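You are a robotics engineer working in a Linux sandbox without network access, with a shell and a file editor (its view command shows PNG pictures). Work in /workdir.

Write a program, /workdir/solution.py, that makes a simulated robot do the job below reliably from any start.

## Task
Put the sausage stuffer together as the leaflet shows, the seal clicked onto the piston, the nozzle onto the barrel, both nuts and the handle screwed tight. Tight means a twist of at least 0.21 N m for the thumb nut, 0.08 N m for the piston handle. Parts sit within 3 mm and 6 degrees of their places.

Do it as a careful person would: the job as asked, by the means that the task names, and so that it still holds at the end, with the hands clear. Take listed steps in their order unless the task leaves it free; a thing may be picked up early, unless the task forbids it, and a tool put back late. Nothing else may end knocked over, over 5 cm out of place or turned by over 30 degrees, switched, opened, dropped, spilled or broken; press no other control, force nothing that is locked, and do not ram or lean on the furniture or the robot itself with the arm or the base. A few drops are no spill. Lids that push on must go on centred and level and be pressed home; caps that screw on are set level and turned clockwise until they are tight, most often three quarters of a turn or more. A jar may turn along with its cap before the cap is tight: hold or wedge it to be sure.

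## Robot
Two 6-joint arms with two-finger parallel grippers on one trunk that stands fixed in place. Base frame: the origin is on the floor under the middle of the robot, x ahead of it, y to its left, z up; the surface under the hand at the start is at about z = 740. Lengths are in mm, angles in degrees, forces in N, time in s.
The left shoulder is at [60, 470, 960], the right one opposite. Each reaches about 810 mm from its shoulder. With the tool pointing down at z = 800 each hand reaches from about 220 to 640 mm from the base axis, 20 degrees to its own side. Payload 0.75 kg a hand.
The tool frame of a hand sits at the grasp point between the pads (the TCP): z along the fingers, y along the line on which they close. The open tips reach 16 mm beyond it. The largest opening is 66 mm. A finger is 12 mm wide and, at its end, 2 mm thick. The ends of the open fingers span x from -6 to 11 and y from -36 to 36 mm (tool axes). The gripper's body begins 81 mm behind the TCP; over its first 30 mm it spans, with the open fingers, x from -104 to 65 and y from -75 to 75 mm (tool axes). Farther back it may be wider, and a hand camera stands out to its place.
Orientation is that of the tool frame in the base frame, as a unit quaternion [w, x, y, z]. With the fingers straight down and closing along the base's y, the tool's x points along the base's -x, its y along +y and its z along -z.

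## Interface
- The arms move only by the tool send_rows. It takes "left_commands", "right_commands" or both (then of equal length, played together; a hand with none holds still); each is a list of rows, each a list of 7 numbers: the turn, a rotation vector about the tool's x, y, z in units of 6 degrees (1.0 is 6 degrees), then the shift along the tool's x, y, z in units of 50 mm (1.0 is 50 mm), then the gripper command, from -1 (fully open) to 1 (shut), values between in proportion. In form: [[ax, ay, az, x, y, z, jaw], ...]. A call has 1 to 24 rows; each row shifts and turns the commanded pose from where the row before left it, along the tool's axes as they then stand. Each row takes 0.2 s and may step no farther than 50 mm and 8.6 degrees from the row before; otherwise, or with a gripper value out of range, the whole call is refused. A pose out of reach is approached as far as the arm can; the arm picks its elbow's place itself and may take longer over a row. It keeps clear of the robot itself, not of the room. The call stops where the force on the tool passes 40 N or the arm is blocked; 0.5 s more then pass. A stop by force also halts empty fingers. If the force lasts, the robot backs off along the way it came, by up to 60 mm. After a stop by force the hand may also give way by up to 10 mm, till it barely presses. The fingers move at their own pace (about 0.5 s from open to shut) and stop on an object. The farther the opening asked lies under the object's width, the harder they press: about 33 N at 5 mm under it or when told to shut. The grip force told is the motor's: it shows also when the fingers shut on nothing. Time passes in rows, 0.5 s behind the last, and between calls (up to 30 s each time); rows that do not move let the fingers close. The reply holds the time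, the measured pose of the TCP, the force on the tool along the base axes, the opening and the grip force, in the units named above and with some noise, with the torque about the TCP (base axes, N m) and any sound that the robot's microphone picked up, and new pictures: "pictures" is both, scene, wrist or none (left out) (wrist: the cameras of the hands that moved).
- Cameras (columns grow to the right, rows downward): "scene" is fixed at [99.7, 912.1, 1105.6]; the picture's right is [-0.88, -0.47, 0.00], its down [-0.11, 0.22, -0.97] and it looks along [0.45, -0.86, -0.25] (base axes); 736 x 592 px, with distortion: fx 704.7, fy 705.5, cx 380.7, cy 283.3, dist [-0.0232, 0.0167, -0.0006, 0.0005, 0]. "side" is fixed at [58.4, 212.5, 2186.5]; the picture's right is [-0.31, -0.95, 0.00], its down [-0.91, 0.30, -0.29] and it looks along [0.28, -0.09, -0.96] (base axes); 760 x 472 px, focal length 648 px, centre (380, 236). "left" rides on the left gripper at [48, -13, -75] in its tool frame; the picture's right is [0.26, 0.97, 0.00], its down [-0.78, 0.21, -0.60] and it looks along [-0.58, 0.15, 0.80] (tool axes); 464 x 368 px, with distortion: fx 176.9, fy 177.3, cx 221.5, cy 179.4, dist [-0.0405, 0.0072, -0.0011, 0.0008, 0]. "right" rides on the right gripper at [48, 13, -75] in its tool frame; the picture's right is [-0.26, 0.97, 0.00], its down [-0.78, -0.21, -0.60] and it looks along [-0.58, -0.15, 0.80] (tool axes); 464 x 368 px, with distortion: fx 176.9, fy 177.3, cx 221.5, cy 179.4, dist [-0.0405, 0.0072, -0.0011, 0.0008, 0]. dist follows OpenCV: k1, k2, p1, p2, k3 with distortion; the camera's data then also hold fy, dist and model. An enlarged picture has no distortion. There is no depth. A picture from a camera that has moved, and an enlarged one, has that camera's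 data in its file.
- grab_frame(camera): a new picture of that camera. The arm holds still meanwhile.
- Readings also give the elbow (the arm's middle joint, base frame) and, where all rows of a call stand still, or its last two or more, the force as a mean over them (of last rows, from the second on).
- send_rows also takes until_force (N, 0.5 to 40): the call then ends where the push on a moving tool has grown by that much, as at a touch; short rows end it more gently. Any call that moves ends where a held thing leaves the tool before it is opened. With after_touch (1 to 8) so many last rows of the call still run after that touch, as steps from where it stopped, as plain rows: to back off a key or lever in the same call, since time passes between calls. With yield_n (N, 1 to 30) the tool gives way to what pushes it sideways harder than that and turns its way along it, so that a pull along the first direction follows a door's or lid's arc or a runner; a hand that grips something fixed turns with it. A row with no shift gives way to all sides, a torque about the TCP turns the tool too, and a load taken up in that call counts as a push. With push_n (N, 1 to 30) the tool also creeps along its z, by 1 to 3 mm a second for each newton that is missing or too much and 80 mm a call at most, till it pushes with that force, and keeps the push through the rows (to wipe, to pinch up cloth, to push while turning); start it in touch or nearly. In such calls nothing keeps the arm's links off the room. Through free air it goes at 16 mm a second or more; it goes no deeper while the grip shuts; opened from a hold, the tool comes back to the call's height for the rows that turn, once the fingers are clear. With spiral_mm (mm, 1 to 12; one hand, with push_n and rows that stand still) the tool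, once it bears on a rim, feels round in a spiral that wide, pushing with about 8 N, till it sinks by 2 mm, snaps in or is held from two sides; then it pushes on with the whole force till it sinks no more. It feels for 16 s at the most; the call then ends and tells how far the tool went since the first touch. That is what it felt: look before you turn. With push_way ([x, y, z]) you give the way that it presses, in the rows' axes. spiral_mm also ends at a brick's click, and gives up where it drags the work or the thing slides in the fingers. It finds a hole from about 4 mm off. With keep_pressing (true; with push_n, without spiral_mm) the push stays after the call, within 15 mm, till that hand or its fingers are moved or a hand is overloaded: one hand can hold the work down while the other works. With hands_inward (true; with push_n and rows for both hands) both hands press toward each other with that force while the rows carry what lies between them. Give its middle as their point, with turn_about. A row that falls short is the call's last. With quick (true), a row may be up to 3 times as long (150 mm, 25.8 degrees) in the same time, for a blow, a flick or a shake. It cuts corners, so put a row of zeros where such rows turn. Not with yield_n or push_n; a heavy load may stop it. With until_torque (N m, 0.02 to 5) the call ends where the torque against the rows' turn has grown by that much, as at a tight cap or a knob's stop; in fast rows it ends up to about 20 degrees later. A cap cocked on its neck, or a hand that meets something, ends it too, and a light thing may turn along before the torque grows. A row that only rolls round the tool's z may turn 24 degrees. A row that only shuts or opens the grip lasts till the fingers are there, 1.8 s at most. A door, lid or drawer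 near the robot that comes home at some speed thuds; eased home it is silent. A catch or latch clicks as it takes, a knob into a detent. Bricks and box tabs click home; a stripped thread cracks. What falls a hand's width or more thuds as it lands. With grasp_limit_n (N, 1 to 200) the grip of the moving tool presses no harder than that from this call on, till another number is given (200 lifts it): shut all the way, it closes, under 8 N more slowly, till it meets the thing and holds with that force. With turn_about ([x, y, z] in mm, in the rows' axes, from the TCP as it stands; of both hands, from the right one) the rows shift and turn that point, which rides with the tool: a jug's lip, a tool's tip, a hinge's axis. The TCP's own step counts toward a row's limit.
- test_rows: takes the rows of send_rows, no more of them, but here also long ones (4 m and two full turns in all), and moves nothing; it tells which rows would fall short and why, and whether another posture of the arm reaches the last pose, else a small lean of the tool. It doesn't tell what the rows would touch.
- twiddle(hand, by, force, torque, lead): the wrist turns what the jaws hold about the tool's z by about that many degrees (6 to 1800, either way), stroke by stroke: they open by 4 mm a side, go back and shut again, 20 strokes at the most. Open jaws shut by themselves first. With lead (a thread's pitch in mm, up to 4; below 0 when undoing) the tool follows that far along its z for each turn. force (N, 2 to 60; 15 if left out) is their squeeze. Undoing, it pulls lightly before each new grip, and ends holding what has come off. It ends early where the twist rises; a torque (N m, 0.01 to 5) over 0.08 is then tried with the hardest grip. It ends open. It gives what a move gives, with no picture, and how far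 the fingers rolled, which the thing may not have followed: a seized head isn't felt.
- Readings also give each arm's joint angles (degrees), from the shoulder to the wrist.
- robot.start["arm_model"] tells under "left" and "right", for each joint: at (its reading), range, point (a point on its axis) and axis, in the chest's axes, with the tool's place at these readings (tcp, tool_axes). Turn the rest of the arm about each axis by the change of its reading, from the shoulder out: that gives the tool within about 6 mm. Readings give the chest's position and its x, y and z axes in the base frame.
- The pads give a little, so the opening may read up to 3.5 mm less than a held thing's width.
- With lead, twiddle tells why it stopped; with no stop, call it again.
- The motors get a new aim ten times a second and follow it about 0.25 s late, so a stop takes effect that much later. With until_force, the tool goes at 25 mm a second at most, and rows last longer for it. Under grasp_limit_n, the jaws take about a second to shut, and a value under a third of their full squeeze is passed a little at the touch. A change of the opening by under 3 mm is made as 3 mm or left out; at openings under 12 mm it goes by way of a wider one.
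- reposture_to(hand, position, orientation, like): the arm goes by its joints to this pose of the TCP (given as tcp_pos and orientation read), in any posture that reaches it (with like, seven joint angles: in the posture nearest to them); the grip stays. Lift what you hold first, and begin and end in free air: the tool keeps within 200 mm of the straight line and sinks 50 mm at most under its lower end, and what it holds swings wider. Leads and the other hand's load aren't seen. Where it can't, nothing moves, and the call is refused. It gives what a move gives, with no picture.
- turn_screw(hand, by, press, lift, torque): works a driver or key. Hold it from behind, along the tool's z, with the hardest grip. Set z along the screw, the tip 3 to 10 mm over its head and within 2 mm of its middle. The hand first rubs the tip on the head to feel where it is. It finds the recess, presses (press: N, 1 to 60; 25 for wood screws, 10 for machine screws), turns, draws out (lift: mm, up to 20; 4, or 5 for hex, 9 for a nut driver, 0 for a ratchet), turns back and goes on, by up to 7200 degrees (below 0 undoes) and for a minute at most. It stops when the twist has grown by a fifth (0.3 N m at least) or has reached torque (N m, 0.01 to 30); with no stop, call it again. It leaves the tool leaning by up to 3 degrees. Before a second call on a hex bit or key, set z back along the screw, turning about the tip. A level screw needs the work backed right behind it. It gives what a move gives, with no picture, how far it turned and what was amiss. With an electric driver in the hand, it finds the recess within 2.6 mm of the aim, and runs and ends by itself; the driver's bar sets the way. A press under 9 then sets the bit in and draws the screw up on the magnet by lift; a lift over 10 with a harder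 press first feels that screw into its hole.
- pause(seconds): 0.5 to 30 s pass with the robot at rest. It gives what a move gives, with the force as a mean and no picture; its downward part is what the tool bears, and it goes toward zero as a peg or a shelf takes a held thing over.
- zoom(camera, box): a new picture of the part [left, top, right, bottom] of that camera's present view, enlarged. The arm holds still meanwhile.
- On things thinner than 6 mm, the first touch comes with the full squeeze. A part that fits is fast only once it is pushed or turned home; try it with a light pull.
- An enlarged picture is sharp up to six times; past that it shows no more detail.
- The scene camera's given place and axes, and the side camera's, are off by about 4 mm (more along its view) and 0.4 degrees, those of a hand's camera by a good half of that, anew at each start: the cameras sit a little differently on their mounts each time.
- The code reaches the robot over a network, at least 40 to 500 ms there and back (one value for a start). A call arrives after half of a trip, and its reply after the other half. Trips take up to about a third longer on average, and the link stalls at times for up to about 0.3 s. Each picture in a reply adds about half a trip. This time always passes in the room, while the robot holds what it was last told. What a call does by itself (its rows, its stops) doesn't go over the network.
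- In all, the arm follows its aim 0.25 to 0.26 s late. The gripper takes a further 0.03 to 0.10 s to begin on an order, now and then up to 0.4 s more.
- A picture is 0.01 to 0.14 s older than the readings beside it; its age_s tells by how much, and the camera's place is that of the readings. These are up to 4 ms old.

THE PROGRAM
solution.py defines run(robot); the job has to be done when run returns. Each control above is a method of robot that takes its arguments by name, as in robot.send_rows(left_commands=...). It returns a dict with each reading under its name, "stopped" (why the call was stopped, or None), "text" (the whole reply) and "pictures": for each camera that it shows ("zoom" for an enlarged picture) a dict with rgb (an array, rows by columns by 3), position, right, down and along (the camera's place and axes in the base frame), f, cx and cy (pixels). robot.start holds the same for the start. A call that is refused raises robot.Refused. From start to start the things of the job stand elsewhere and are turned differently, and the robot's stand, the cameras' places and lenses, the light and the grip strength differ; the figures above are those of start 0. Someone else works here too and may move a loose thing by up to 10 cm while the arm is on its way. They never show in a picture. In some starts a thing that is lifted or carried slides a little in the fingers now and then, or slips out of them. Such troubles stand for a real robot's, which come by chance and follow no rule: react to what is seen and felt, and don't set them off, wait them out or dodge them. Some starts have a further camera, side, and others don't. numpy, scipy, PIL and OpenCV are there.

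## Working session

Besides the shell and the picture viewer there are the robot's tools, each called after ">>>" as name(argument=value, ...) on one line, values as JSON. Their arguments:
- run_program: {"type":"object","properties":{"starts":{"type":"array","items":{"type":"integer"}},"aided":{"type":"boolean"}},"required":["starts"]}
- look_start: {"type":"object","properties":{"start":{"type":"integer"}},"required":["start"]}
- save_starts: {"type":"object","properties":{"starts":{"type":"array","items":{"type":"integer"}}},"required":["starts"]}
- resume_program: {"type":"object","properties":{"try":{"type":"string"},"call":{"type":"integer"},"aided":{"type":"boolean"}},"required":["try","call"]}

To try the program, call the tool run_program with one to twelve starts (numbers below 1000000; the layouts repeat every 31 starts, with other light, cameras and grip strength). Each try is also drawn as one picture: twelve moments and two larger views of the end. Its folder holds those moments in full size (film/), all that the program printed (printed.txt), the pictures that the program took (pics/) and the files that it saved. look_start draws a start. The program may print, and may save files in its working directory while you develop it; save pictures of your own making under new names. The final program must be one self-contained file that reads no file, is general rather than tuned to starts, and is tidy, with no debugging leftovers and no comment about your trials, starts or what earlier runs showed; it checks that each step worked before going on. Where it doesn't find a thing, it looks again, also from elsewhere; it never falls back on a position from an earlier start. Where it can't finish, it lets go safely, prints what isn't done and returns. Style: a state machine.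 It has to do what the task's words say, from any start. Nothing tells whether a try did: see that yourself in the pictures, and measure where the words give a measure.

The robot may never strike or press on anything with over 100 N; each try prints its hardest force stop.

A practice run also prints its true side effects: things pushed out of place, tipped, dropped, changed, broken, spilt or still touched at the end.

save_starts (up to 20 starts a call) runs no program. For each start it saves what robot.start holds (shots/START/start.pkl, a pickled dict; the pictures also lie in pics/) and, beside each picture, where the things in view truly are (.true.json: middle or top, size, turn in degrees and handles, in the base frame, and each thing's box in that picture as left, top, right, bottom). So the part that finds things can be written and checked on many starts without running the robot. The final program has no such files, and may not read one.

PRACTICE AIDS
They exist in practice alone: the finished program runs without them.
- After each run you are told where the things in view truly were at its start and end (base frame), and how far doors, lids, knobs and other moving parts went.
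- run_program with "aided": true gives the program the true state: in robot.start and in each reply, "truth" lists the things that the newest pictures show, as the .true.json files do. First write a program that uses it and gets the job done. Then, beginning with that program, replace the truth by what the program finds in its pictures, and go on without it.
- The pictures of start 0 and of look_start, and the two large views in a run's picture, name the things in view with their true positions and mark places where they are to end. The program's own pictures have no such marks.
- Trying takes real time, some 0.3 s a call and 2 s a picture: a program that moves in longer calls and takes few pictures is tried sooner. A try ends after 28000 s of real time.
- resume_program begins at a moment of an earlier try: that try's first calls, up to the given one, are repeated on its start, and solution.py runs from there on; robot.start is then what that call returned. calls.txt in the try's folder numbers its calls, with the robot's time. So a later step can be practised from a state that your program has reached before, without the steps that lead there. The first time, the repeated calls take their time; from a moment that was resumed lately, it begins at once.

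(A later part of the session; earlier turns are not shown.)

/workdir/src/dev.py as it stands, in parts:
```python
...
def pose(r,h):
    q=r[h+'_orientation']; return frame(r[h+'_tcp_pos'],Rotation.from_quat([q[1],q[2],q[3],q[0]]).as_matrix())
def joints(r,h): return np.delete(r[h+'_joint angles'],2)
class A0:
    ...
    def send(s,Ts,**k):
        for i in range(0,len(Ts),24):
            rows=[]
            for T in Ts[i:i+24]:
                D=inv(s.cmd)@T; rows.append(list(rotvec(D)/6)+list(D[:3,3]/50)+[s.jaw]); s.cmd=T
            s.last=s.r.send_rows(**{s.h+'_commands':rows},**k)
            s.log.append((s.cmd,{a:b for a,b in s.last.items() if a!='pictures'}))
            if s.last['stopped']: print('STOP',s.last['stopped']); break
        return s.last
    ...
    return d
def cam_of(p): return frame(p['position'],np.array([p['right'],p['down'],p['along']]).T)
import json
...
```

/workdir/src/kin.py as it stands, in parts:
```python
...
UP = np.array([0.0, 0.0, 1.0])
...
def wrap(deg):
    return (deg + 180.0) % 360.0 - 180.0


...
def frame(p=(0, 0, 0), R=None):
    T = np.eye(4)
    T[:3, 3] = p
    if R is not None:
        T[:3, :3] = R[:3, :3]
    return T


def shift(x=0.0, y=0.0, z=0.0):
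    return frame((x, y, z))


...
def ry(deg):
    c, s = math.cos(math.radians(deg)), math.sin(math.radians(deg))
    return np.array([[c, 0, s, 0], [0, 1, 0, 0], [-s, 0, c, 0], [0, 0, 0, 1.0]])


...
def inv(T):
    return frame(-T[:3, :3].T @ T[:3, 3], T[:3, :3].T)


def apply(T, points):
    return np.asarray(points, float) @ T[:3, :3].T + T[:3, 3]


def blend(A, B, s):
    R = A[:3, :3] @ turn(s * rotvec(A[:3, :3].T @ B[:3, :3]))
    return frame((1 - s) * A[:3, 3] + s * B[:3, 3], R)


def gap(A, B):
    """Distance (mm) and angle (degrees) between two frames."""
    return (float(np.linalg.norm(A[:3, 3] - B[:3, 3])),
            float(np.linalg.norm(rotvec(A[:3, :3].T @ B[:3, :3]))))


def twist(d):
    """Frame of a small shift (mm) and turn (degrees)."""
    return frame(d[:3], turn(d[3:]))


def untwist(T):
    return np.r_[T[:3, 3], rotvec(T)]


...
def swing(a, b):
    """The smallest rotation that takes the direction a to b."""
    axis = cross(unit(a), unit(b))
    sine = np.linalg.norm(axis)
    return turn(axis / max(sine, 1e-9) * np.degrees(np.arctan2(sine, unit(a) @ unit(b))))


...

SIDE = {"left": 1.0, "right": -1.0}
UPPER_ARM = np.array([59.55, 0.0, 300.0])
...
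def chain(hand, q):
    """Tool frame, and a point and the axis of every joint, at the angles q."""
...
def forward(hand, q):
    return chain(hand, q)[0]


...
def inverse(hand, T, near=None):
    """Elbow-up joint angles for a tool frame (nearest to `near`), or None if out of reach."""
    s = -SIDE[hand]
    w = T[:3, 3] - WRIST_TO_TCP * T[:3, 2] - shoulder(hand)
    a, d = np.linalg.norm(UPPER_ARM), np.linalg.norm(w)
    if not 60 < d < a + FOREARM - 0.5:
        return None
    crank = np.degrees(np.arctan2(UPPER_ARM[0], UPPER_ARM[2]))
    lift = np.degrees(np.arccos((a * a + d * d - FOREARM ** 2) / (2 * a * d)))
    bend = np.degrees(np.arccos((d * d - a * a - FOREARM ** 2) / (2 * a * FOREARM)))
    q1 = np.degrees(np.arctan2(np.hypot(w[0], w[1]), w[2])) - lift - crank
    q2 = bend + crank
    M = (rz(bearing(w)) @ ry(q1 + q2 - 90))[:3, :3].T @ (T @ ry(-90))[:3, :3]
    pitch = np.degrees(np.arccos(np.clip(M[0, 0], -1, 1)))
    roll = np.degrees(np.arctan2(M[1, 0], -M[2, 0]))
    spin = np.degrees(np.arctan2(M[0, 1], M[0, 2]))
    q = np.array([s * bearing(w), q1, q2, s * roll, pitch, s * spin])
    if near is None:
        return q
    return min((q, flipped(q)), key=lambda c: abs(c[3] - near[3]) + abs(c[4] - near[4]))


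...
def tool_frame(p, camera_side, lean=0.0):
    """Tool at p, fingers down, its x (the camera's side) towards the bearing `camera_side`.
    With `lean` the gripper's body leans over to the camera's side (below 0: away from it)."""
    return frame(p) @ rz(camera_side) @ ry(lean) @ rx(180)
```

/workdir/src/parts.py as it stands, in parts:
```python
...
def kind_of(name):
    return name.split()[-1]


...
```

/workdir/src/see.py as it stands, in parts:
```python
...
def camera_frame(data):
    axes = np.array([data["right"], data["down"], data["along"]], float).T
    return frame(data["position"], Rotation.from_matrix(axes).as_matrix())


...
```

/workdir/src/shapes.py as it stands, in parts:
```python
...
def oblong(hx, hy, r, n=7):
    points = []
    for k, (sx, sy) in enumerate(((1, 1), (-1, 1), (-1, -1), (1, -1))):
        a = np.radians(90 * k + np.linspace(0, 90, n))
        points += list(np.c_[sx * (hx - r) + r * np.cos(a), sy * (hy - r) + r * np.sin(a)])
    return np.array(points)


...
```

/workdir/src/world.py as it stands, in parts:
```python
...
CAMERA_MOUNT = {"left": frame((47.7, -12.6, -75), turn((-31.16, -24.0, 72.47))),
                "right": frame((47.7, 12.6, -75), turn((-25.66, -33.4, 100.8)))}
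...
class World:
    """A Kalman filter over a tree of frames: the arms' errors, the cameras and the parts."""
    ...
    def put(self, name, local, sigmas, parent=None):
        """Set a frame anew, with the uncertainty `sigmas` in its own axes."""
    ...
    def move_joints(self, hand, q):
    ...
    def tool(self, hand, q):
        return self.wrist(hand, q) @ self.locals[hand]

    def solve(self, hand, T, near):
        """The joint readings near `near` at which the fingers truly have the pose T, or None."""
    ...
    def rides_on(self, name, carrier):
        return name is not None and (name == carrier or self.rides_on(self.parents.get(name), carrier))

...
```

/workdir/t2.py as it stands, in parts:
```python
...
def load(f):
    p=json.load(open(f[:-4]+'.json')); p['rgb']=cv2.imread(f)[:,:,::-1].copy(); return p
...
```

```bash
cd /workdir; cat > src/room.py <<'E'
from world import *

# --------------------------------------------------------------- clearance


def prism(hx, hy, r, z0, z1, T=np.eye(4), wall=1e6):
    """A solid for distance tests: a rounded rectangle, hollow if `wall` is given, from z0 to z1."""
    return T @ shift(z=(z0 + z1) / 2), (hx, hy, r, wall, (z1 - z0) / 2)


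def cylinder(r, z0, z1, T=np.eye(4), wall=1e6):
    return prism(r, r, r, z0, z1, T, wall)


def box(x0, x1, y0, y1, z0, z1):
    return prism((x1 - x0) / 2, (y1 - y0) / 2, 0, z0, z1, shift((x0 + x1) / 2, (y0 + y1) / 2))


def limb(a, b, r):
    return cylinder(r, -r / 2, np.linalg.norm(b - a) + r / 2, frame(a, swing(UP, b - a)))


SOLIDS = {
    "base": [prism(62.5, 100, 19.5, 0, PLATE), cylinder(47.2, PLATE, 48, wall=6.4),
             *[cylinder(r, 0, z, shift(y=y)) for y in (POST_Y, -POST_Y) for r, z in ((8, POST_SHOULDER), (4, STUD_TOP))]],
    "barrel": [cylinder(40.5, 0, BARREL_TOP, wall=2.6), cylinder(12.5, 40, SPIGOT_X, shift(z=OUTLET_Z) @ ry(90))],
    "nozzle": [cylinder(15, 0, 30, ry(90)), cylinder(9, 30, 100, ry(90))],
    "piston": [cylinder(36, 0, FLANGE), cylinder(29, 0, HUB_TOP), cylinder(7.8, 0, ROD_TOP), cylinder(4, 0, PISTON_TOP)],
    "seal": [cylinder(36.5, 0, 12, wall=7.2)],
    "bridge": [prism(17, 93, 16.5, 0, BRIDGE_THICKNESS)],
    "nut": [cylinder(15.5, 0, 19)],
    "handle": [cylinder(13, 0, 30), cylinder(8.5, -50, 50, shift(z=20) @ ry(90))],
    "tray": [prism(160, 140, 20, 0, 4), prism(160, 140, 20, 0, 10, wall=5)],
}
CRADLE = [box(17, 25, 55.5, 94.5, 4, 25), box(78, 86, 62.5, 87.5, 4, 25)]
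ROBOT_STAND = box(-400, 190, -900, 900, 0, 830)


def gripper_body(hand):
    y = -12.6 * SIDE[hand]
    return [box(-23, 23, -76, 76, -101, -76), box(-38, 25, -22, 22, -145, -101), box(25, 65, y - 12, y + 12, -100, -76),
            prism(23.5, 24, 0, -14, 14, shift(-88, 0, -121) @ ry(27)), box(-72, -38, -22, 22, -140, -112)]


def skin(solids, spacing):
    """Points on the surface of solids."""
    points = []
    for T, (hx, hy, r, _, hz) in solids:
        corners = oblong(hx, hy, r, int(r * 1.6 / spacing) + 2)
        sides = zip(corners, np.roll(corners, -1, 0))
        ring = np.concatenate([np.linspace(a, b, int(np.ceil(np.linalg.norm(b - a) / spacing - 1e-6)), endpoint=False)
                               for a, b in sides])
        points += [apply(T, np.c_[ring, np.full(len(ring), z)]) for z in np.linspace(-hz, hz, int(2 * hz / spacing) + 2)]
    return np.concatenate(points)


def finger_points():
    z = np.r_[16, 12, 7, np.arange(0, -72, -8.0)]
    x0, x1, y0, y1 = (np.interp(z, FINGER[:, 0], FINGER[:, k]) for k in (1, 2, 3, 4))
    return np.concatenate([np.c_[x0 + s * (x1 - x0), y, z] for s in (0, 0.33, 0.67, 1) for y in (y0, y1)])


FINGER_POINTS = finger_points()
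BODY_POINTS = {hand: skin(gripper_body(hand), 12) for hand in SIDE}
PART_POINTS = {kind: skin(solids, 12) for kind, solids in SOLIDS.items() if kind != "tray"}


class Room:
    """What one arm has to keep clear of, as the world model stands (or with parts at `poses`)."""

    def __init__(self, world, hand, poses=None, other_arm=True, without=()):
        self.world, self.hand = world, hand
        poses = {**{n: world.pose(n) for n in world.parts if not world.rides_on(n, hand)}, **(poses or {})}
        found = [("table", *box(-400, 1500, -1500, 1500, 0, TABLE)), ("robot", *ROBOT_STAND)]
        for name, T in poses.items():
            if name not in without:
                solids = SOLIDS[kind_of(name)] + (CRADLE if name == "left tray" else [])
                found += [(name, T @ local, size) for local, size in solids]
        if "left tray" in poses and "right tray" in poses:
            back = max(poses[name][0, 3] for name in ("left tray", "right tray")) + 170
            found.append(("clutter", *prism(300, 1500, 0, -100, 300, shift(back, 0, TABLE) @ ry(15) @ shift(300))))
        if other_arm:
            other = OTHER[hand]
            T, points = world.pose(other), chain(other, world.joints[other])[1]
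            half = world.openings[other] / 2
            solids = gripper_body(other) + [box(-28, 28, -half - 28, half + 28, -76, -25),
                                            box(-18, 16, -half - 20, half + 20, -25, 16)]
            found += [("arm", T @ local, size) for local, size in solids]
            found += [("arm", *limb(a, b, 45)) for a, b in zip(points[1:4], [*points[2:4], apply(T, (0, 0, -150))])]
        self.names = np.array([name for name, _, _ in found])
        self.back = np.array([inv(T)[:3] for _, T, _ in found], np.float32)
        self.sizes = np.array([size for _, _, size in found], np.float32)
        self.berth = np.select([self.names == "arm", self.names == "robot", self.names == "clutter"], [15, 12, 5], 0)

    def distances(self, points, which=slice(None)):
        X = self.back[which] @ np.r_[points.T, [np.ones(len(points))]].astype(np.float32)
        hx, hy, r, wall, hz = self.sizes[which].T[:, :, None]
        a, b = abs(X[:, 0]) - hx + r, abs(X[:, 1]) - hy + r
        flat = np.hypot(np.maximum(a, 0), np.maximum(b, 0)) + np.minimum(np.maximum(a, b), 0) - r
        flat, up = np.maximum(flat, -flat - wall), abs(X[:, 2]) - hz
        inside = np.minimum(np.maximum(flat, up), 0)
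        return np.hypot(np.maximum(flat, 0), np.maximum(up, 0)) + inside - self.berth[which, None]

    def nearest(self, points, ignore=(), within=40):
        """The least distance from the points to any solid."""
        middle = (points.min(0) + points.max(0)) / 2
        near = self.distances(middle[None])[:, 0] < np.linalg.norm(points - middle, axis=1).max() + within
        for name in ignore:
            near &= self.names != name
        return min(float(self.distances(points, near).min()), within) if near.any() else within

    def clearance(self, q, opening, load=(), gripped=(), mating=(), T=None):
        """Room to spare for the arm at q. `load` lists the carried parts with their poses in the hand;
        the fingers may touch the parts `gripped`, and the load the things `mating`."""
        T = self.world.tool(self.hand, q) if T is None else T
        joints = chain(self.hand, q)[1]
        arm = np.r_[np.linspace(joints[2], joints[3], 9), np.linspace(joints[3], apply(T, (0, 0, -150)), 3)]
        finger = FINGER_POINTS + [0, opening / 2, 0]
        carried = [name for name, _ in load]
        return min(self.nearest(arm, carried, 80) - 40,
                   self.nearest(apply(T, BODY_POINTS[self.hand]), carried) - 2,
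                   self.nearest(apply(T, np.r_[finger, finger * [1, -1, 1]]), [*carried, *gripped]),
                   *[self.nearest(apply(T @ local, PART_POINTS[kind_of(name)]), [*carried, *mating])
                     for name, local in load])
E
sed -i 's/^SIDE = {"left": 1.0, "right": -1.0}/SIDE = {"left": 1.0, "right": -1.0}\nOTHER = {"left": "right", "right": "left"}/' src/kin.py
cat > src/arm.py <<'E'
import re
from room import *

# ------------------------------------------------------------- arm control

FRICTION_BAND = np.array([0.55, 1.1, 1.0, 0.3, 0.3, 0.4])
JOINT_GRAIN = np.array([0.03, 0.04, 0.05, 0.1, 0.09, 0.15])


class Trouble(Exception):
    """A step did not go as planned."""


def read_pose(reply, hand):
    w, x, y, z = reply[hand + "_orientation"]
    return frame(reply[hand + "_tcp_pos"], Rotation.from_quat([x, y, z, w]).as_matrix())


class Arm:
    """One arm. Its joints stick within a band round their aims; `edges` holds that band's ends."""

    def __init__(self, rig, hand):
        self.rig, self.world, self.hand = rig, rig.world, hand
        start = rig.robot.start
        self.aim = read_pose(start, hand)
        self.camera_offset = start["pictures"][hand]["position"] - (self.aim @ CAMERA_MOUNT[hand])[:3, 3]
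        self.band = FRICTION_BAND.copy()
        self.edges = np.array([-self.band / 2, self.band / 2])
        self.pulled = np.zeros(6)
        self.note(start)
        self.width = self.opening

    def note(self, reply):
        hand = self.hand
        angles = np.delete(reply[hand + "_joint angles"], 2)
        exact = inverse(hand, read_pose(reply, hand), angles)
        self.q = angles if exact is None or abs(exact - angles).max() > 1 else exact
        self.force = np.array(reply.get(hand + "_mean force", reply[hand + "_contact_force"]))
        self.torque = np.array(reply[hand + "_ft_torque"])
        self.opening = self.world.openings[hand] = reply[hand + "_opening"]
        self.world.move_joints(hand, self.q)

    def note_picture(self, picture):
        q = inverse(self.hand, frame(-self.camera_offset) @ picture.stated @ inv(CAMERA_MOUNT[self.hand]), self.q)
        if q is not None:
            self.world.move_joints(self.hand, q)

    @property
    def pose(self):
        return self.world.tool(self.hand, self.q)

    @property
    def lag(self):
        aimed = inverse(self.hand, self.aim, self.q)
        return self.edges.mean(0) if aimed is None else wrap(aimed - self.q)

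    def lose_aim(self):
        self.aim = forward(self.hand, self.q + self.edges.mean(0))
        self.pulled[:] = 0

    def rows(self, aims):
        """Rows that lead the aim through the given poses, none of them too long."""
        rows = []
        for goal in aims:
            start, (distance, angle) = self.aim, gap(self.aim, goal)
            count = int(max(distance / 48, angle / 8.3)) + 1
            for k in range(count):
                aim = blend(start, goal, (k + 1) / count)
                step = np.round(untwist(inv(self.aim) @ aim), 5)
                rows.append([*(step[3:] / 6), *(step[:3] / 50), 1 - 2 * self.width / WIDEST])
                self.aim = self.aim @ twist(step)
        return [[float(x) for x in row] for row in rows]

    def play(self, aims, **options):
        """Send the aim through poses (as the motors read them). Returns whether all were played."""
        rows = self.rows(aims)
        for k in range(0, len(rows), 24):
            reply = self.rig.call("send_rows", **{self.hand + "_commands": rows[k:k + 24]}, **options)
            if reply["stopped"] or "out of reach" in reply["text"] or "push_n" in options:
                self.lose_aim()
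                if reply["stopped"] or "push_n" not in options:
                    return False
        return True

    def follow(self, path, rest=2, free=True, **options):
        """Lead the joints along a path, each aimed beyond its friction in the way that it has to go."""
        lag, before, pulled, aims = self.lag, self.q, np.zeros(6), []
        start = reached = self.q
        for q in path:
            moving = abs(q - reached) > JOINT_GRAIN / 2
            pulled = np.where(moving, np.sign(q - reached), pulled)
            reached = np.where(moving, q, reached)
            unsure = np.where(pulled == self.pulled, 0, 0.08 * self.band)
            lag = np.select([pulled > 0, pulled < 0], [self.edges[1] - unsure, self.edges[0] + unsure], lag)
            aims.append(forward(self.hand, reached + lag))
        done = self.play(aims + aims[-1:] * rest, **options)
        if done and free:
            self.learn(pulled, self.q - before, abs(np.array(path) - start).max(0))
        elif done:
            self.pulled[:] = 0
        return done

    def learn(self, pulled, moved, travel):
        """Correct the friction bands by where the joints have come to rest."""
        lag = self.lag
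        for j in np.flatnonzero(pulled):
            side = int(pulled[j] > 0)
            if travel[j] > 0.8 or moved[j] * pulled[j] > JOINT_GRAIN[j]:
                self.edges[side, j] = lag[j]
                if travel.max() < 3 and self.pulled[j] == -pulled[j]:
                    measured = np.clip(np.diff(self.edges[:, j])[0], 0.3 * FRICTION_BAND[j], 2 * FRICTION_BAND[j])
                    self.band[j] += 0.7 * (measured - self.band[j])
                self.edges[1 - side, j] = lag[j] - pulled[j] * self.band[j]
                self.pulled[j] = pulled[j]
            elif (lag[j] - self.edges[side, j]) * pulled[j] > -0.1 * self.band[j]:
                self.edges[side, j] = lag[j] + pulled[j] * 0.1 * self.band[j]

    def line(self, goal, step, start=None, near=None):
        """The joint path that takes the fingers straight to a pose."""
        start, q = self.pose if start is None else start, self.q if near is None else near
        distance, angle = gap(start, goal)
        count, path = int(max(distance / step, angle / min(7, step / 2.5))) + 1, []
        for k in range(count):
            q = self.world.solve(self.hand, blend(start, goal, (k + 1) / count), q)
            if q is None:
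                raise Trouble(f"the {self.hand} arm can't reach")
            path.append(q)
        return path

    def glide(self, goal, step=12, **options):
        return self.follow(self.line(goal, step), **options)

    def settle(self, goal, tolerance=0.4, point=np.zeros(3), tries=5):
        """Bring a point of the hand to its place within the tolerance (mm)."""
        for _ in range(tries):
            distance, angle = gap(self.pose @ frame(point), goal @ frame(point))
            if distance < tolerance and angle < 0.2 + 0.6 * tolerance:
                break
            self.glide(goal)

    def jaws(self, width, **options):
        self.width = float(np.clip(width, 0, WIDEST))
        self.play([self.aim], **options)


class Rig:
    """The robot, its two arms and the world model."""

    def __init__(self, robot):
        self.robot, self.world = robot, World()
        self.arms = {hand: Arm(self, hand) for hand in SIDE}
        self.lenses = robot.start["pictures"]
        self.reply = robot.start
        for name, lens in self.lenses.items():
            if name not in SIDE:
                self.world.put(name + " camera", camera_frame(lens), (4, 4, 8, 0.4, 0.4, 0.4))

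    def call(self, control, **arguments):
        self.reply = getattr(self.robot, control)(**arguments)
        for arm in self.arms.values():
            arm.note(self.reply)
        return self.reply
E
cat > solution.py <<'E'
import sys; sys.path.insert(0,'/workdir/src')
from dev import *
from arm import *
def run(robot):
    rig=Rig(robot); rng=np.random.default_rng(2); log=[]
    rig.arms['right'].glide(tool_frame((330,-450,1050),180),40)
    a=rig.arms['left']
    for k in range(12):
        while True:
            T=tool_frame((rng.uniform(300,480),rng.uniform(50,400),rng.uniform(1000,1040)),rng.uniform(60,240),rng.choice([0,0,40]))
            q=inverse('left',T)
            if q is not None and 25<q[2] and q[4]>15 and abs(q[5])<150 and abs(q[3])<120: break
        n=int(max(abs(q-a.q).max()/7,gap(a.pose,T)[0]/40))+1
        a.follow(list(np.linspace(a.q,q,n+1)[1:]))
        for G in (T,frame(rng.normal(0,1.5,3))@T, frame((0,0,-25))@T):
            out=[]
            for i in range(5):
                e=a.pose[:3,3]-G[:3,3]; out.append('%.2f/%.2f'%gap(a.pose,G))
                log.append((k,i,rig.world.solve('left',G,a.q),a.q,a.lag,a.edges.copy(),a.pulled.copy()))
                if gap(a.pose,G)[0]<.25 and i>0: break
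                if i<4: a.glide(G)
            print(k,*out)
        print('    band',a.band,'mid',a.edges.mean(0))
    pickle.dump(log,open('log.pkl','wb'))
E
python3 - <<'E'
import sys; sys.path.insert(0,'/workdir/src')
from dev import *; from arm import *
print(len(FINGER_POINTS),len(BODY_POINTS['left']),{k:len(v) for k,v in PART_POINTS.items()})
T,s=gripper_body('left')[3]; print(apply(T,[(x*s[0],0,z*s[4]) for x in(-1,1) for z in (-1,1)]))
E
```

```text
96 404 {'base': 632, 'barrel': 296, 'nozzle': 104, 'piston': 284, 'seal': 60, 'bridge': 120, 'nut': 36, 'handle': 112}
[[-115.29    0.   -122.81]
 [-102.58    0.    -97.86]
 [ -73.42    0.   -144.14]
 [ -60.71    0.   -119.19]]
```

>>> run_program(starts=[24])

```text
start 24: the program ran to its end; ended at 225 s after 154 calls; force stops 0; side effects: none; picture: runs/011_start24/film.png
truly, at the start (base frame, mm): stuffer base middle [362.0, 10.0, 826.0], turned -52.0 degrees; stuffer barrel middle [433.0, 417.0, 799.0], turned -92.0 degrees; stuffer piston middle [427.0, -395.0, 836.0], turned -88.0 degrees; guide bridge middle [325.0, -338.0, 751.0], turned -88.0 degrees; sausage nozzle middle [307.0, 287.0, 764.0], turned -92.0 degrees; piston seal middle [423.0, -275.0, 750.0], turned -88.0 degrees; thumb nut middle [315.0, 447.0, 754.0], turned 81.0 degrees; thumb nut middle [410.0, -148.0, 750.0], turned 138.0 degrees; piston handle middle [227.0, -392.0, 759.0], turned -105.0 degrees; parts tray middle [368.0, 359.0, 752.0], turned -92.0 degrees; parts tray middle [340.0, -338.0, 745.0], turned -88.0 degrees; oregano shaker middle [595.0, -251.0, 786.0], turned -90.0 degrees
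truly, at the end (base frame, mm): stuffer base middle [362.0, 10.0, 826.0], turned -52.0 degrees; stuffer barrel middle [433.0, 417.0, 799.0], turned -92.0 degrees; stuffer piston middle [427.0, -395.0, 836.0], turned -88.0 degrees; guide bridge middle [325.0, -338.0, 751.0], turned -88.0 degrees; sausage nozzle middle [307.0, 287.0, 764.0], turned -92.0 degrees; piston seal middle [423.0, -275.0, 750.0], turned -88.0 degrees; thumb nut middle [315.0, 447.0, 754.0], turned 81.0 degrees; thumb nut middle [410.0, -148.0, 750.0], turned 138.0 degrees; piston handle middle [227.0, -392.0, 759.0], turned -105.0 degrees; parts tray middle [340.0, -338.0, 745.0], turned -88.0 degrees; checked napkin middle [661.0, -49.0, 764.0], its own corners [[566.0, -63.0, 741.0], [617.0, 34.0, 740.0], [700.0, 21.0, 741.0], [688.0, -180.0, 743.0]], 24% lying open; parts tray middle [368.0, 359.0, 752.0], turned -92.0 degrees; leaflet middle [753.0, 242.0, 873.0], turned -88.0 degrees; chili shaker middle [595.0, -479.0, 786.0], turned -90.0 degrees; parmesan shaker middle [595.0, -403.0, 786.0], turned -90.0 degrees; fennel shaker middle [595.0, -327.0, 786.0], turned -90.0 degrees
2.30/0.19 0.94/0.27 1.16/0.19 1.14/0.16
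    band [0.51 1.05 0.74 0.36 0.3  0.26] mid [ 0.07  0.02 -0.18 -0.3   0.2   0.28]
2 2.85/0.65 1.04/0.42 1.90/0.39 2.03/0.39 0.85/0.46
2 1.87/0.46 1.15/0.12 1.04/0.12 1.35/0.12 1.26/0.36
2 26.08/0.36 2.04/0.36 0.97/0.12 1.09/0.38 1.32/0.43
    band [0.71 0.9  0.51 0.15 0.09 0.47] mid [ 0.23  0.01 -0.51 -0.76  0.53  0.49]
3 2.64/0.35 3.28/0.33 2.18/0.40 1.10/0.33 2.14/0.33
3 4.00/0.33 1.21/0.12 2.58/0.17 1.65/0.56 1.74/0.40
3 24.14/0.40 1.17/0.21 1.54/0.39 1.64/0.30 1.68/0.22
    band [0.6  0.97 0.66 0.09 0.11 0.41] mid [ 0.01 -0.5   0.19 -0.29 -0.07  0.21]
4 2.21/0.86 1.99/0.25 0.66/0.41 0.71/0.33 0.49/0.62
4 0.97/0.62 1.57/0.17 1.34/0.19 0.97/0.29 1.03/0.21
4 25.72/0.21 0.90/0.16 0.88/0.23 1.00/0.37 1.74/0.36
    band [0.43 0.9  0.66 0.09 0.15 0.12] mid [ 0.25  0.31 -0.52 -0.57  0.44  0.37]
5 2.45/0.87 3.30/0.51 1.05/0.34 3.20/0.25 1.52/0.59
5 3.04/0.59 1.70/0.28 0.39/0.36 0.70/0.15 1.23/0.20
5 24.94/0.20 1.46/0.28 3.37/0.43 1.73/0.62 0.65/0.34
    band [0.54 1.3  0.59 0.18 0.14 0.19] mid [-0.01 -0.56  0.35 -0.4  -0.2   0.07]
6 1.12/0.59 1.97/0.48 0.75/0.16 1.50/0.38 1.29/0.19
6 2.72/0.19 1.17/0.16 1.02/0.13 1.06/0.49 0.82/0.27
6 25.09/0.27 2.09/0.36 1.02/0.17 0.87/0.44 2.00/0.36
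    band [0.56 0.92 0.58 0.13 0.18 0.28] mid [-0.04 -0.15 -0.15 -0.25  0.11  0.01]
7 1.77/0.28 0.87/0.12 1.31/0.22 0.95/0.25 2.28/0.15
7 1.06/0.15 1.46/0.34 1.38/0.26 1.63/0.47 1.96/0.53
7 23.49/0.53 2.28/0.38 0.55/0.20 2.01/0.53 1.29/0.42
    band [0.6  0.96 0.66 0.3  0.18 0.27] mid [ 0.06 -0.69  0.15 -0.53 -0.09  0.12]
8 1.58/0.62 1.16/0.37 2.71/0.15 2.88/0.52 1.16/0.13
8 3.90/0.13 1.19/0.24 1.19/0.25 1.66/0.24 1.24/0.13
8 21.78/0.13 1.98/0.36 1.44/0.27 1.71/0.18 0.84/0.27
    band [0.7  1.02 0.49 0.34 0.13 0.13] mid [ 0.04 -0.32  0.03 -0.07  0.19 -0.04]
9 1.11/0.43 0.19/0.33
9 1.26/0.33 1.94/0.26 1.72/0.17 1.27/0.13 2.52/0.49
9 27.12/0.49 1.08/0.60 1.63/0.42 2.07/0.35 1.23/0.17
    band [0.65 0.99 0.78 0.41 0.15 0.12] mid [ 0.08 -0.   -0.15 -0.58  0.35  0.15]
10 1.79/0.35 2.38/0.42 0.75/0.36 0.83/0.61 1.81/0.37
10 1.87/0.37 1.65/0.51 0.91/0.29 1.72/0.43 0.73/0.26
10 23.57/0.26 2.20/0.67 1.49/0.44 1.54/0.51 0.39/0.27
    band [0.59 0.56 0.79 0.15 0.09 0.44] mid [ 0.08  0.01 -0.57 -0.25  0.54 -0.75]
11 4.83/1.25 1.79/0.52 1.97/0.54 2.74/0.26 2.01/0.64
11 3.90/0.64 8.96/0.50 2.15/0.49 10.93/1.48 1.23/0.18
11 24.12/0.18 1.07/0.35 4.62/0.52 0.74/0.28 1.82/0.34
    band [0.49 1.26 0.36 0.12 0.13 0.45] mid [ 0.04 -1.45  1.57 -0.16 -0.89 -0.06]
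```

```bash
cd /workdir; python3 - <<'E'
import sys; sys.path.insert(0,'/workdir/src')
from dev import *
log=pickle.load(open('runs/011_start24/log.pkl','rb'))
pq=pc=None
for k,i,g,q,lag,ed,pl in log:
    c=q+lag
    if k in (2,3) and pq is not None: print(k,i,'dcmd',c-pc,'dq',q-pq,'err',g-q,'lag',lag)
    pq,pc=q,c
E
```

```text
2 0 dcmd [-20.78   3.25  -8.45   0.15   6.23  23.23] dq [-20.35   2.51  -8.18   0.5    6.13  23.15] err [ 0.11 -0.23 -0.23 -0.36 -0.09  0.08] lag [-0.1   0.24 -0.78 -0.43  0.27  0.58]
2 1 dcmd [ 0.58 -1.19 -0.23 -0.68 -0.37  0.08] dq [-0.02 -0.16 -0.27  0.03 -0.27 -0.02] err [ 0.13 -0.07  0.04 -0.39  0.18  0.1 ] lag [ 0.49 -0.79 -0.74 -1.14  0.17  0.68]
2 2 dcmd [ 0.14 -0.07  0.72 -0.39  0.33  0.13] dq [-0.04 -0.23  0.07 -0.56  0.04  0.17] err [ 0.17  0.16 -0.03  0.18  0.14 -0.07] lag [ 0.67 -0.63 -0.09 -0.97  0.46  0.63]
2 3 dcmd [ 0.18  1.12 -0.65  0.63  0.14  0.  ] dq [ 0.3  -0.02  0.02  0.45  0.09  0.26] err [-0.14  0.18 -0.06 -0.27  0.05 -0.33] lag [ 0.54  0.51 -0.77 -0.8   0.51  0.38]
2 4 dcmd [-0.69  0.21 -0.07 -0.52  0.05 -0.31] dq [-0.06  0.51 -0.29 -0.37  0.41 -0.17] err [-0.08 -0.32  0.24  0.09 -0.36 -0.16] lag [-0.09  0.21 -0.55 -0.95  0.15  0.23]
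2 0 dcmd [0. 0. 0. 0. 0. 0.] dq [0. 0. 0. 0. 0. 0.] err [-0.17 -0.11 -0.11  0.09 -0.22 -0.25] lag [-0.09  0.21 -0.55 -0.95  0.15  0.23]
2 1 dcmd [-0.17 -0.94 -0.11  0.27 -0.32 -0.25] dq [-0.03 -0.02 -0.05 -0.02 -0.4  -0.13] err [-0.14 -0.09 -0.06  0.11  0.18 -0.12] lag [-0.23 -0.71 -0.61 -0.66  0.23  0.12]
2 2 dcmd [-0.14 -0.11 -0.06  0.12  0.27 -0.15] dq [-0.3  -0.06  0.05  0.23  0.05 -0.32] err [ 0.16 -0.04 -0.11 -0.11  0.13  0.21] lag [-0.07 -0.76 -0.72 -0.77  0.44  0.29]
2 3 dcmd [ 0.74 -0.04 -0.17 -0.28  0.13  0.54] dq [-0.01 -0.03 -0.23 -0.14  0.35  0.  ] err [ 0.17 -0.01  0.12  0.02 -0.22  0.2 ] lag [ 0.68 -0.77 -0.66 -0.91  0.22  0.82]
2 4 dcmd [ 0.18  0.    0.6   0.   -0.31  0.21] dq [ 0.23 -0.03  0.06 -0.02 -0.5   0.23] err [-0.06  0.03  0.06  0.04  0.27 -0.03] lag [ 0.63 -0.73 -0.12 -0.9   0.41  0.8 ]
2 0 dcmd [0. 0. 0. 0. 0. 0.] dq [0. 0. 0. 0. 0. 0.] err [ 0.03  0.51  4.39  0.04 -4.54  0.06] lag [ 0.63 -0.73 -0.12 -0.9   0.41  0.8 ]
2 1 dcmd [ 0.02  1.35  4.39 -0.   -4.54 -0.  ] dq [ 0.05  0.12  4.48 -0.   -4.6   0.06] err [-0.02  0.39 -0.09  0.04  0.07  0.  ] lag [ 0.6   0.5  -0.22 -0.9   0.48  0.74]
2 2 dcmd [-0.65  0.39 -0.58  0.    0.15  0.  ] dq [0.01 0.45 0.01 0.02 0.01 0.01] err [-0.04 -0.06 -0.11  0.02  0.05 -0.01] lag [-0.06  0.44 -0.81 -0.91  0.61  0.73]
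2 3 dcmd [-0.05 -0.93 -0.12  0.    0.06 -0.  ] dq [ 0.   -0.05 -0.17 -0.16  0.42  0.18] err [-0.04 -0.01  0.07  0.18 -0.37 -0.19] lag [-0.12 -0.44 -0.76 -0.75  0.25  0.55]
2 4 dcmd [-0.05 -0.    0.56  0.17 -0.45 -0.37] dq [-0.04 -0.06  0.06  0.03 -0.69 -0.05] err [ 0.    0.05  0.01  0.16  0.32 -0.14] lag [-0.13 -0.38 -0.25 -0.62  0.49  0.23]
3 0 dcmd [ 26.82  26.69 -44.45   0.14  18.52  40.86] dq [ 26.55  25.64 -43.44  -0.16  18.31  40.6 ] err [-0.38  0.28 -0.54  0.32  0.13 -0.31] lag [ 0.14  0.67 -1.26 -0.31  0.69  0.5 ]
3 1 dcmd [-1.04  0.28 -0.54  0.32  0.13 -0.73] dq [-0.66  0.35 -0.76  0.06  0.26 -0.4 ] err [ 0.27 -0.06  0.22  0.26 -0.14  0.09] lag [-0.24  0.61 -1.04 -0.05  0.56  0.16]
3 2 dcmd [ 0.71 -0.89  0.7   0.26 -0.22  0.44] dq [ 0.02  0.04 -0.15  0.34  0.34  0.17] err [ 0.25 -0.11  0.37 -0.08 -0.48 -0.08] lag [ 0.46 -0.33 -0.19 -0.13 -0.01  0.42]
3 3 dcmd [ 0.26 -0.13  0.39 -0.51 -0.48 -0.36] dq [ 0.37 -0.09  0.14 -0.38 -0.4   0.07] err [-0.12 -0.02  0.23  0.3  -0.08 -0.15] lag [ 0.34 -0.37  0.05 -0.26 -0.09 -0.01]
3 4 dcmd [-0.63 -0.02  0.23  0.51 -0.08 -0.16] dq [ 0.02 -0.01  0.02  0.43 -0.18 -0.04] err [-0.14 -0.01  0.21 -0.13  0.09 -0.12] lag [-0.3  -0.38  0.26 -0.18  0.   -0.13]
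3 0 dcmd [0. 0. 0. 0. 0. 0.] dq [0. 0. 0. 0. 0. 0.] err [ 0.28 -0.15  0.88 -0.13 -0.43  0.3 ] lag [-0.3  -0.38  0.26 -0.18  0.   -0.13]
3 1 dcmd [ 0.93 -0.25  0.97 -0.25 -0.43  0.85] dq [ 0.35  0.05  0.52 -0.17 -0.37  0.33] err [-0.07 -0.2   0.37  0.04 -0.06 -0.03] lag [ 0.27 -0.67  0.72 -0.26 -0.06  0.39]
3 2 dcmd [-0.58 -0.3   0.37 -0.   -0.06  0.  ] dq [ 0.02 -0.1   0.68 -0.02 -0.33  0.02] err [-0.09 -0.1  -0.31  0.06  0.27 -0.05] lag [-0.33 -0.87  0.41 -0.24  0.21  0.37]
3 3 dcmd [-0.11 -0.1  -1.15  0.14  0.68 -0.  ] dq [-0.08  0.09 -0.85  0.24  1.04  0.31] err [-0.01 -0.19  0.54 -0.17 -0.77 -0.36] lag [-0.35 -1.06  0.11 -0.34 -0.15  0.07]
3 4 dcmd [ 0.   -0.29  0.99 -0.26 -0.96 -0.3 ] dq [ 0.04  0.01  0.01 -0.26 -0.65  0.01] err [-0.05 -0.2   0.53  0.09 -0.12 -0.36] lag [-0.39 -1.36  1.09 -0.34 -0.46 -0.24]
3 0 dcmd [0. 0. 0. 0. 0. 0.] dq [0. 0. 0. 0. 0. 0.] err [-0.47 -0.59  5.53  0.09 -4.73 -0.78] lag [-0.39 -1.36  1.09 -0.34 -0.46 -0.24]
3 1 dcmd [-0.43 -0.69  5.54  0.14 -4.73 -0.79] dq [-0.45 -0.75  5.98  0.09 -5.02 -0.54] err [-0.02  0.16 -0.45 -0.    0.29 -0.24] lag [-0.37 -1.29  0.65 -0.28 -0.17 -0.48]
3 2 dcmd [-0.02  1.04 -0.9  -0.    0.54 -0.24] dq [-0.08  0.07 -0.16 -0.02  0.35 -0.59] err [ 0.06  0.1  -0.28  0.02 -0.07  0.35] lag [-0.32 -0.32 -0.08 -0.26  0.01 -0.13]
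3 3 dcmd [ 0.61  0.1  -0.28 -0.   -0.26  0.63] dq [ 0.03 -0.11 -0.26  0.05 -0.14  0.18] err [ 0.03  0.21 -0.03 -0.02  0.07  0.18] lag [ 0.27 -0.11 -0.11 -0.31 -0.11  0.32]
3 4 dcmd [ 0.04  0.3  -0.03  0.    0.21  0.18] dq [ 0.03  0.01 -0.02  0.04  0.11  0.03] err [ 0.    0.2  -0.01 -0.06 -0.04  0.15] lag [ 0.28  0.18 -0.11 -0.35 -0.01  0.47]
```

```bash
cd /workdir; cat runs/009_start17/printed.txt | cut -c1-250; python3 - <<'E'
import sys; sys.path.insert(0,'/workdir/src')
from dev import *
st,out,shots=pickle.load(open('runs/008_start17/hys.pkl','rb'))
for q,x,d,r in out[:31]: print(x,d, r['left_orientation'])
E
```

```text
zero [(-14.7, 14.7), (-14.8, 14.7), (-14.8, 14.7), (-14.8, 14.7), (-14.8, 14.7), (-14.8, 14.7), (-14.8, 14.7)]
tiny [(-14.8, 14.7), (-14.8, 14.6), (-14.8, 14.6), (-14.8, 14.6), (-14.8, 14.6), (-14.8, 14.6), (-14.8, 14.6)]
tr [(-14.2, 14.6), (-13.8, 14.4), (-13.2, 14.4), (-12.6, 14.4), (-12.2, 14.4), (-11.9, 14.3), (-11.5, 14.3)]
rot [(-11.5, 14.3), (-12.2, 14.3), (-11.7, 14.3), (-11.6, 14.3), (-12.1, 14.3), (-12.0, 14.3), (-11.5, 14.4)]
rot [(-10.1, 14.4), (-8.3, 14.4), (-8.3, 14.4), (-4.8, 13.7), (-4.6, 13.9), (-1.5, 13.8), (0.0, 13.8)]
0.0 [-0.04  0.88 -0.66  0.17  0.21  0.04] [-0.004, 0.422, 0.907, 0.0]
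0.25 [-0.08  0.71 -0.13  0.2   0.21  0.1 ] [-0.007, 0.421, 0.907, 0.001]
0.5 [0.08 0.76 0.48 0.42 0.08 0.21] [-0.012, 0.421, 0.907, 0.001]
0.75 [0.42 0.73 0.51 0.6  0.49 0.53] [-0.016, 0.421, 0.907, 0.001]
1.0 [0.46 0.75 0.63 1.25 0.71 0.57] [-0.021, 0.42, 0.907, -0.003]
1.25 [0.85 0.99 1.   1.16 1.01 0.97] [-0.028, 0.42, 0.907, 0.001]
1.5 [1.03 1.19 1.15 1.54 1.25 1.09] [-0.034, 0.42, 0.907, 0.0]
1.25 [1.04 1.21 1.17 1.54 1.2  1.1 ] [-0.034, 0.42, 0.907, 0.0]
1.0 [0.99 1.24 1.06 1.28 1.26 1.1 ] [-0.033, 0.42, 0.907, 0.002]
0.75 [0.95 1.21 1.08 0.82 1.1  0.98] [-0.03, 0.421, 0.906, 0.005]
0.5 [0.58 1.23 1.   0.53 0.53 0.44] [-0.024, 0.423, 0.906, 0.005]
0.25 [0.37 0.96 0.85 0.43 0.12 0.35] [-0.017, 0.422, 0.906, 0.003]
0.0 [ 0.19  0.72  0.73  0.37 -0.24  0.22] [-0.011, 0.422, 0.907, 0.001]
-0.25 [ 0.03  0.6   0.19 -0.08 -0.39  0.14] [-0.003, 0.422, 0.907, 0.002]
-0.5 [-0.18  0.47 -0.13 -0.37 -0.32  0.08] [0.001, 0.421, 0.907, 0.003]
-0.75 [-0.54 -0.22 -0.08 -0.46 -0.88 -0.67] [0.011, 0.424, 0.905, 0.0]
-1.0 [-0.81 -0.26 -0.43 -0.62 -0.91 -1.03] [0.015, 0.425, 0.905, 0.0]
-1.25 [-0.91 -0.62 -0.52 -1.04 -1.53 -1.07] [0.025, 0.425, 0.905, 0.0]
-1.5 [-1.18 -0.96 -0.67 -1.27 -1.69 -1.2 ] [0.031, 0.424, 0.905, 0.0]
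-1.25 [-1.23 -0.93 -0.72 -1.08 -1.5  -1.28] [0.029, 0.424, 0.905, -0.001]
-1.0 [-1.09 -0.92 -0.62 -0.94 -1.54 -1.16] [0.028, 0.424, 0.905, -0.002]
-0.75 [-1.01 -0.9  -0.64 -0.71 -1.26 -1.11] [0.025, 0.424, 0.905, -0.003]
-0.5 [-0.76 -0.79 -0.64 -0.43 -0.62 -0.9 ] [0.018, 0.424, 0.905, -0.003]
-0.25 [-0.41 -0.74 -0.38 -0.05 -0.59 -0.61] [0.014, 0.424, 0.905, -0.005]
0.0 [-0.24 -0.37 -0.05  0.   -0.2  -0.4 ] [0.005, 0.424, 0.906, -0.002]
0.25 [-0.24 -0.09  0.02  0.26  0.08  0.03] [-0.001, 0.42, 0.907, -0.002]
0.5 [0.04 0.06 0.54 0.67 0.12 0.39] [-0.008, 0.419, 0.908, -0.003]
0.75 [0.52 0.2  0.79 0.64 0.23 0.72] [-0.012, 0.42, 0.907, -0.001]
1.0 [0.58 0.57 0.75 1.   0.75 0.73] [-0.02, 0.42, 0.907, -0.001]
1.25 [0.75 0.72 1.05 1.38 0.89 0.84] [-0.026, 0.42, 0.907, -0.002]
1.5 [1.22 1.26 1.15 1.42 1.73 1.31] [-0.038, 0.42, 0.907, 0.003]
```

```bash
cd /workdir; cat > solution.py <<'E'
import sys; sys.path.insert(0,'/workdir/src')
from dev import *
from arm import *
def run(robot):
    rig=Rig(robot); log=[]
    a=rig.arms['left']; T=tool_frame((350,300,1000),150,0)
    a.glide(T,40)
    def rep(tag,row,n,rows=1,**k):
        q0=a.q; out=[]
        for i in range(n):
            rig.call('send_rows',left_commands=[row]*rows,**k); out.append(a.q-q0)
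        out=np.array(out); print(tag)
        for j in range(6): print('   ',j,' '.join('%5.2f'%x for x in out[:,j]))
    rep('z .05',[0,0,.05/6,0,0,0,-1],26)
    rep('y .05 about wrist',[0,.05/6,0,0,0,0,-1],26,turn_about=[0,0,-199.7])
    rep('y .5 about wrist',[0,.5/6,0,0,0,0,-1],14,turn_about=[0,0,-199.7])
    rep('tr .3',[0,0,0,.3/50,0,0,-1],26)
    rep('tr 3',[0,0,0,0,3/50,0,-1],14)
E
```

```text
(no output)
```

>>> run_program(starts=[24])

```text
start 24: the program ran to its end; ended at 93 s after 107 calls; force stops 0; side effects: none; picture: runs/012_start24/film.png
truly, at the start (base frame, mm): stuffer base middle [362.0, 10.0, 826.0], turned -52.0 degrees; stuffer barrel middle [433.0, 417.0, 799.0], turned -92.0 degrees; stuffer piston middle [427.0, -395.0, 836.0], turned -88.0 degrees; guide bridge middle [325.0, -338.0, 751.0], turned -88.0 degrees; sausage nozzle middle [307.0, 287.0, 764.0], turned -92.0 degrees; piston seal middle [423.0, -275.0, 750.0], turned -88.0 degrees; thumb nut middle [315.0, 447.0, 754.0], turned 81.0 degrees; thumb nut middle [410.0, -148.0, 750.0], turned 138.0 degrees; piston handle middle [227.0, -392.0, 759.0], turned -105.0 degrees; parts tray middle [368.0, 359.0, 752.0], turned -92.0 degrees; parts tray middle [340.0, -338.0, 745.0], turned -88.0 degrees; oregano shaker middle [595.0, -251.0, 786.0], turned -90.0 degrees
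truly, at the end (base frame, mm): stuffer base middle [362.0, 10.0, 826.0], turned -52.0 degrees; stuffer barrel middle [433.0, 417.0, 799.0], turned -92.0 degrees; stuffer piston middle [427.0, -395.0, 836.0], turned -88.0 degrees; guide bridge middle [325.0, -338.0, 751.0], turned -88.0 degrees; sausage nozzle middle [307.0, 287.0, 764.0], turned -92.0 degrees; piston seal middle [423.0, -275.0, 750.0], turned -88.0 degrees; thumb nut middle [315.0, 447.0, 754.0], turned 81.0 degrees; thumb nut middle [410.0, -148.0, 750.0], turned 138.0 degrees; piston handle middle [227.0, -392.0, 759.0], turned -105.0 degrees; parts tray middle [368.0, 359.0, 752.0], turned -92.0 degrees; parts tray middle [340.0, -338.0, 745.0], turned -88.0 degrees; oregano shaker middle [595.0, -251.0, 786.0], turned -90.0 degrees
-0.06 -0.08  0.09  0.20  0.20  0.14  0.14  0.14  0.14  0.14  0.14  0.06  0.06  0.06  0.06  0.06
    4  0.00  0.23  0.24  0.28  0.30  0.30  0.30  0.33  0.33  0.35  0.35  0.22  0.42  0.39  0.41  0.64  0.64  0.66  0.66  0.66  0.68  0.82  0.83  0.83  0.85  0.86
    5 -0.11 -0.17 -0.17 -0.17 -0.17 -0.17 -0.17 -0.08 -0.08 -0.08 -0.22 -0.19 -0.05 -0.14 -0.13 -0.11 -0.11 -0.11 -0.11 -0.12 -0.12 -0.25 -0.24 -0.24 -0.24 -0.22
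y .5 about wrist
    0  0.04  0.04  0.07  0.05  0.04  0.03  0.08  0.08  0.04  0.05  0.04  0.04  0.05  0.07
    1 -0.01  0.05 -0.02 -0.07 -0.09 -0.06 -0.02 -0.02 -0.12 -0.05 -0.07 -0.10 -0.10 -0.04
    2 -0.00  0.00 -0.01  0.09  0.11  0.08 -0.01 -0.01  0.11  0.11  0.05  0.12  0.09  0.05
    3 -0.11 -0.08 -0.13 -0.07 -0.07 -0.12 -0.17 -0.17 -0.17 -0.14 -0.14 -0.13 -0.21 -0.18
    4  0.51  1.04  1.83  2.47  2.49  3.21  3.98  3.98  4.43  4.95  5.50  5.93  6.57  7.14
    5  0.07  0.06  0.11  0.07  0.07  0.06  0.13  0.13  0.06  0.18  0.06  0.16  0.19  0.17
tr .3
    0  0.00  0.01  0.00 -0.02 -0.03 -0.02 -0.03 -0.02 -0.03  0.01  0.02  0.03  0.01  0.02  0.01 -0.00  0.01  0.00 -0.01 -0.02 -0.01 -0.01 -0.01  0.03  0.02  0.02
    1 -0.04 -0.05 -0.07 -0.11 -0.12 -0.13 -0.15 -0.16 -0.18 -0.26 -0.27 -0.29 -0.30 -0.32 -0.49 -0.51 -0.52 -0.55 -0.76 -0.78 -0.80 -0.83 -0.84 -0.98 -1.00 -1.00
    2  0.03  0.03  0.06  0.11  0.12  0.15  0.18  0.23  0.27  0.53  0.56  0.57  0.56  0.58  0.71  0.75  0.77  0.80  0.96  1.01  1.03  1.05  1.07  1.19  1.23  1.23
    3  0.00 -0.01 -0.01  0.02  0.02  0.02  0.02  0.02  0.02 -0.06 -0.06 -0.06 -0.06 -0.06 -0.06 -0.06 -0.06 -0.06 -0.06 -0.06 -0.06 -0.06 -0.06 -0.06 -0.06 -0.06
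    4  0.01  0.01  0.01  0.10  0.10  0.08  0.08  0.04  0.02 -0.02 -0.05 -0.03 -0.01 -0.01  0.02  0.00 -0.00 -0.00  0.05  0.03  0.02  0.02  0.02  0.04  0.02  0.02
    5  0.00 -0.10 -0.11 -0.13 -0.15 -0.14 -0.14 -0.14 -0.14 -0.09 -0.09 -0.08 -0.09 -0.08 -0.10 -0.10 -0.09 -0.10 -0.11 -0.12 -0.11 -0.12 -0.11 -0.08 -0.08 -0.08
tr 3
    0 -0.18 -0.74 -1.27 -1.76 -2.38 -2.73 -3.32 -3.81 -4.35 -4.99 -5.58 -6.10 -6.43 -6.93
    1 -0.10 -0.14 -0.04 -0.07 -0.11 -0.07 -0.12 -0.03 -0.10 -0.04 -0.00 -0.07 -0.08 -0.09
    2  0.02  0.07 -0.01  0.04  0.06  0.02  0.07 -0.03  0.02 -0.06 -0.09 -0.06 -0.03 -0.04
    3 -0.05 -0.13 -0.18 -0.14 -0.22 -0.27 -0.36 -0.43 -0.50 -0.46 -0.54 -0.63 -0.68 -0.75
    4 -0.03 -0.04  0.06  0.01  0.03  0.03  0.03  0.04  0.07  0.18  0.16  0.09  0.06  0.08
    5 -0.17 -0.72 -1.24 -1.74 -2.35 -2.69 -3.27 -3.75 -4.27 -4.92 -5.50 -6.00 -6.33 -6.82
```

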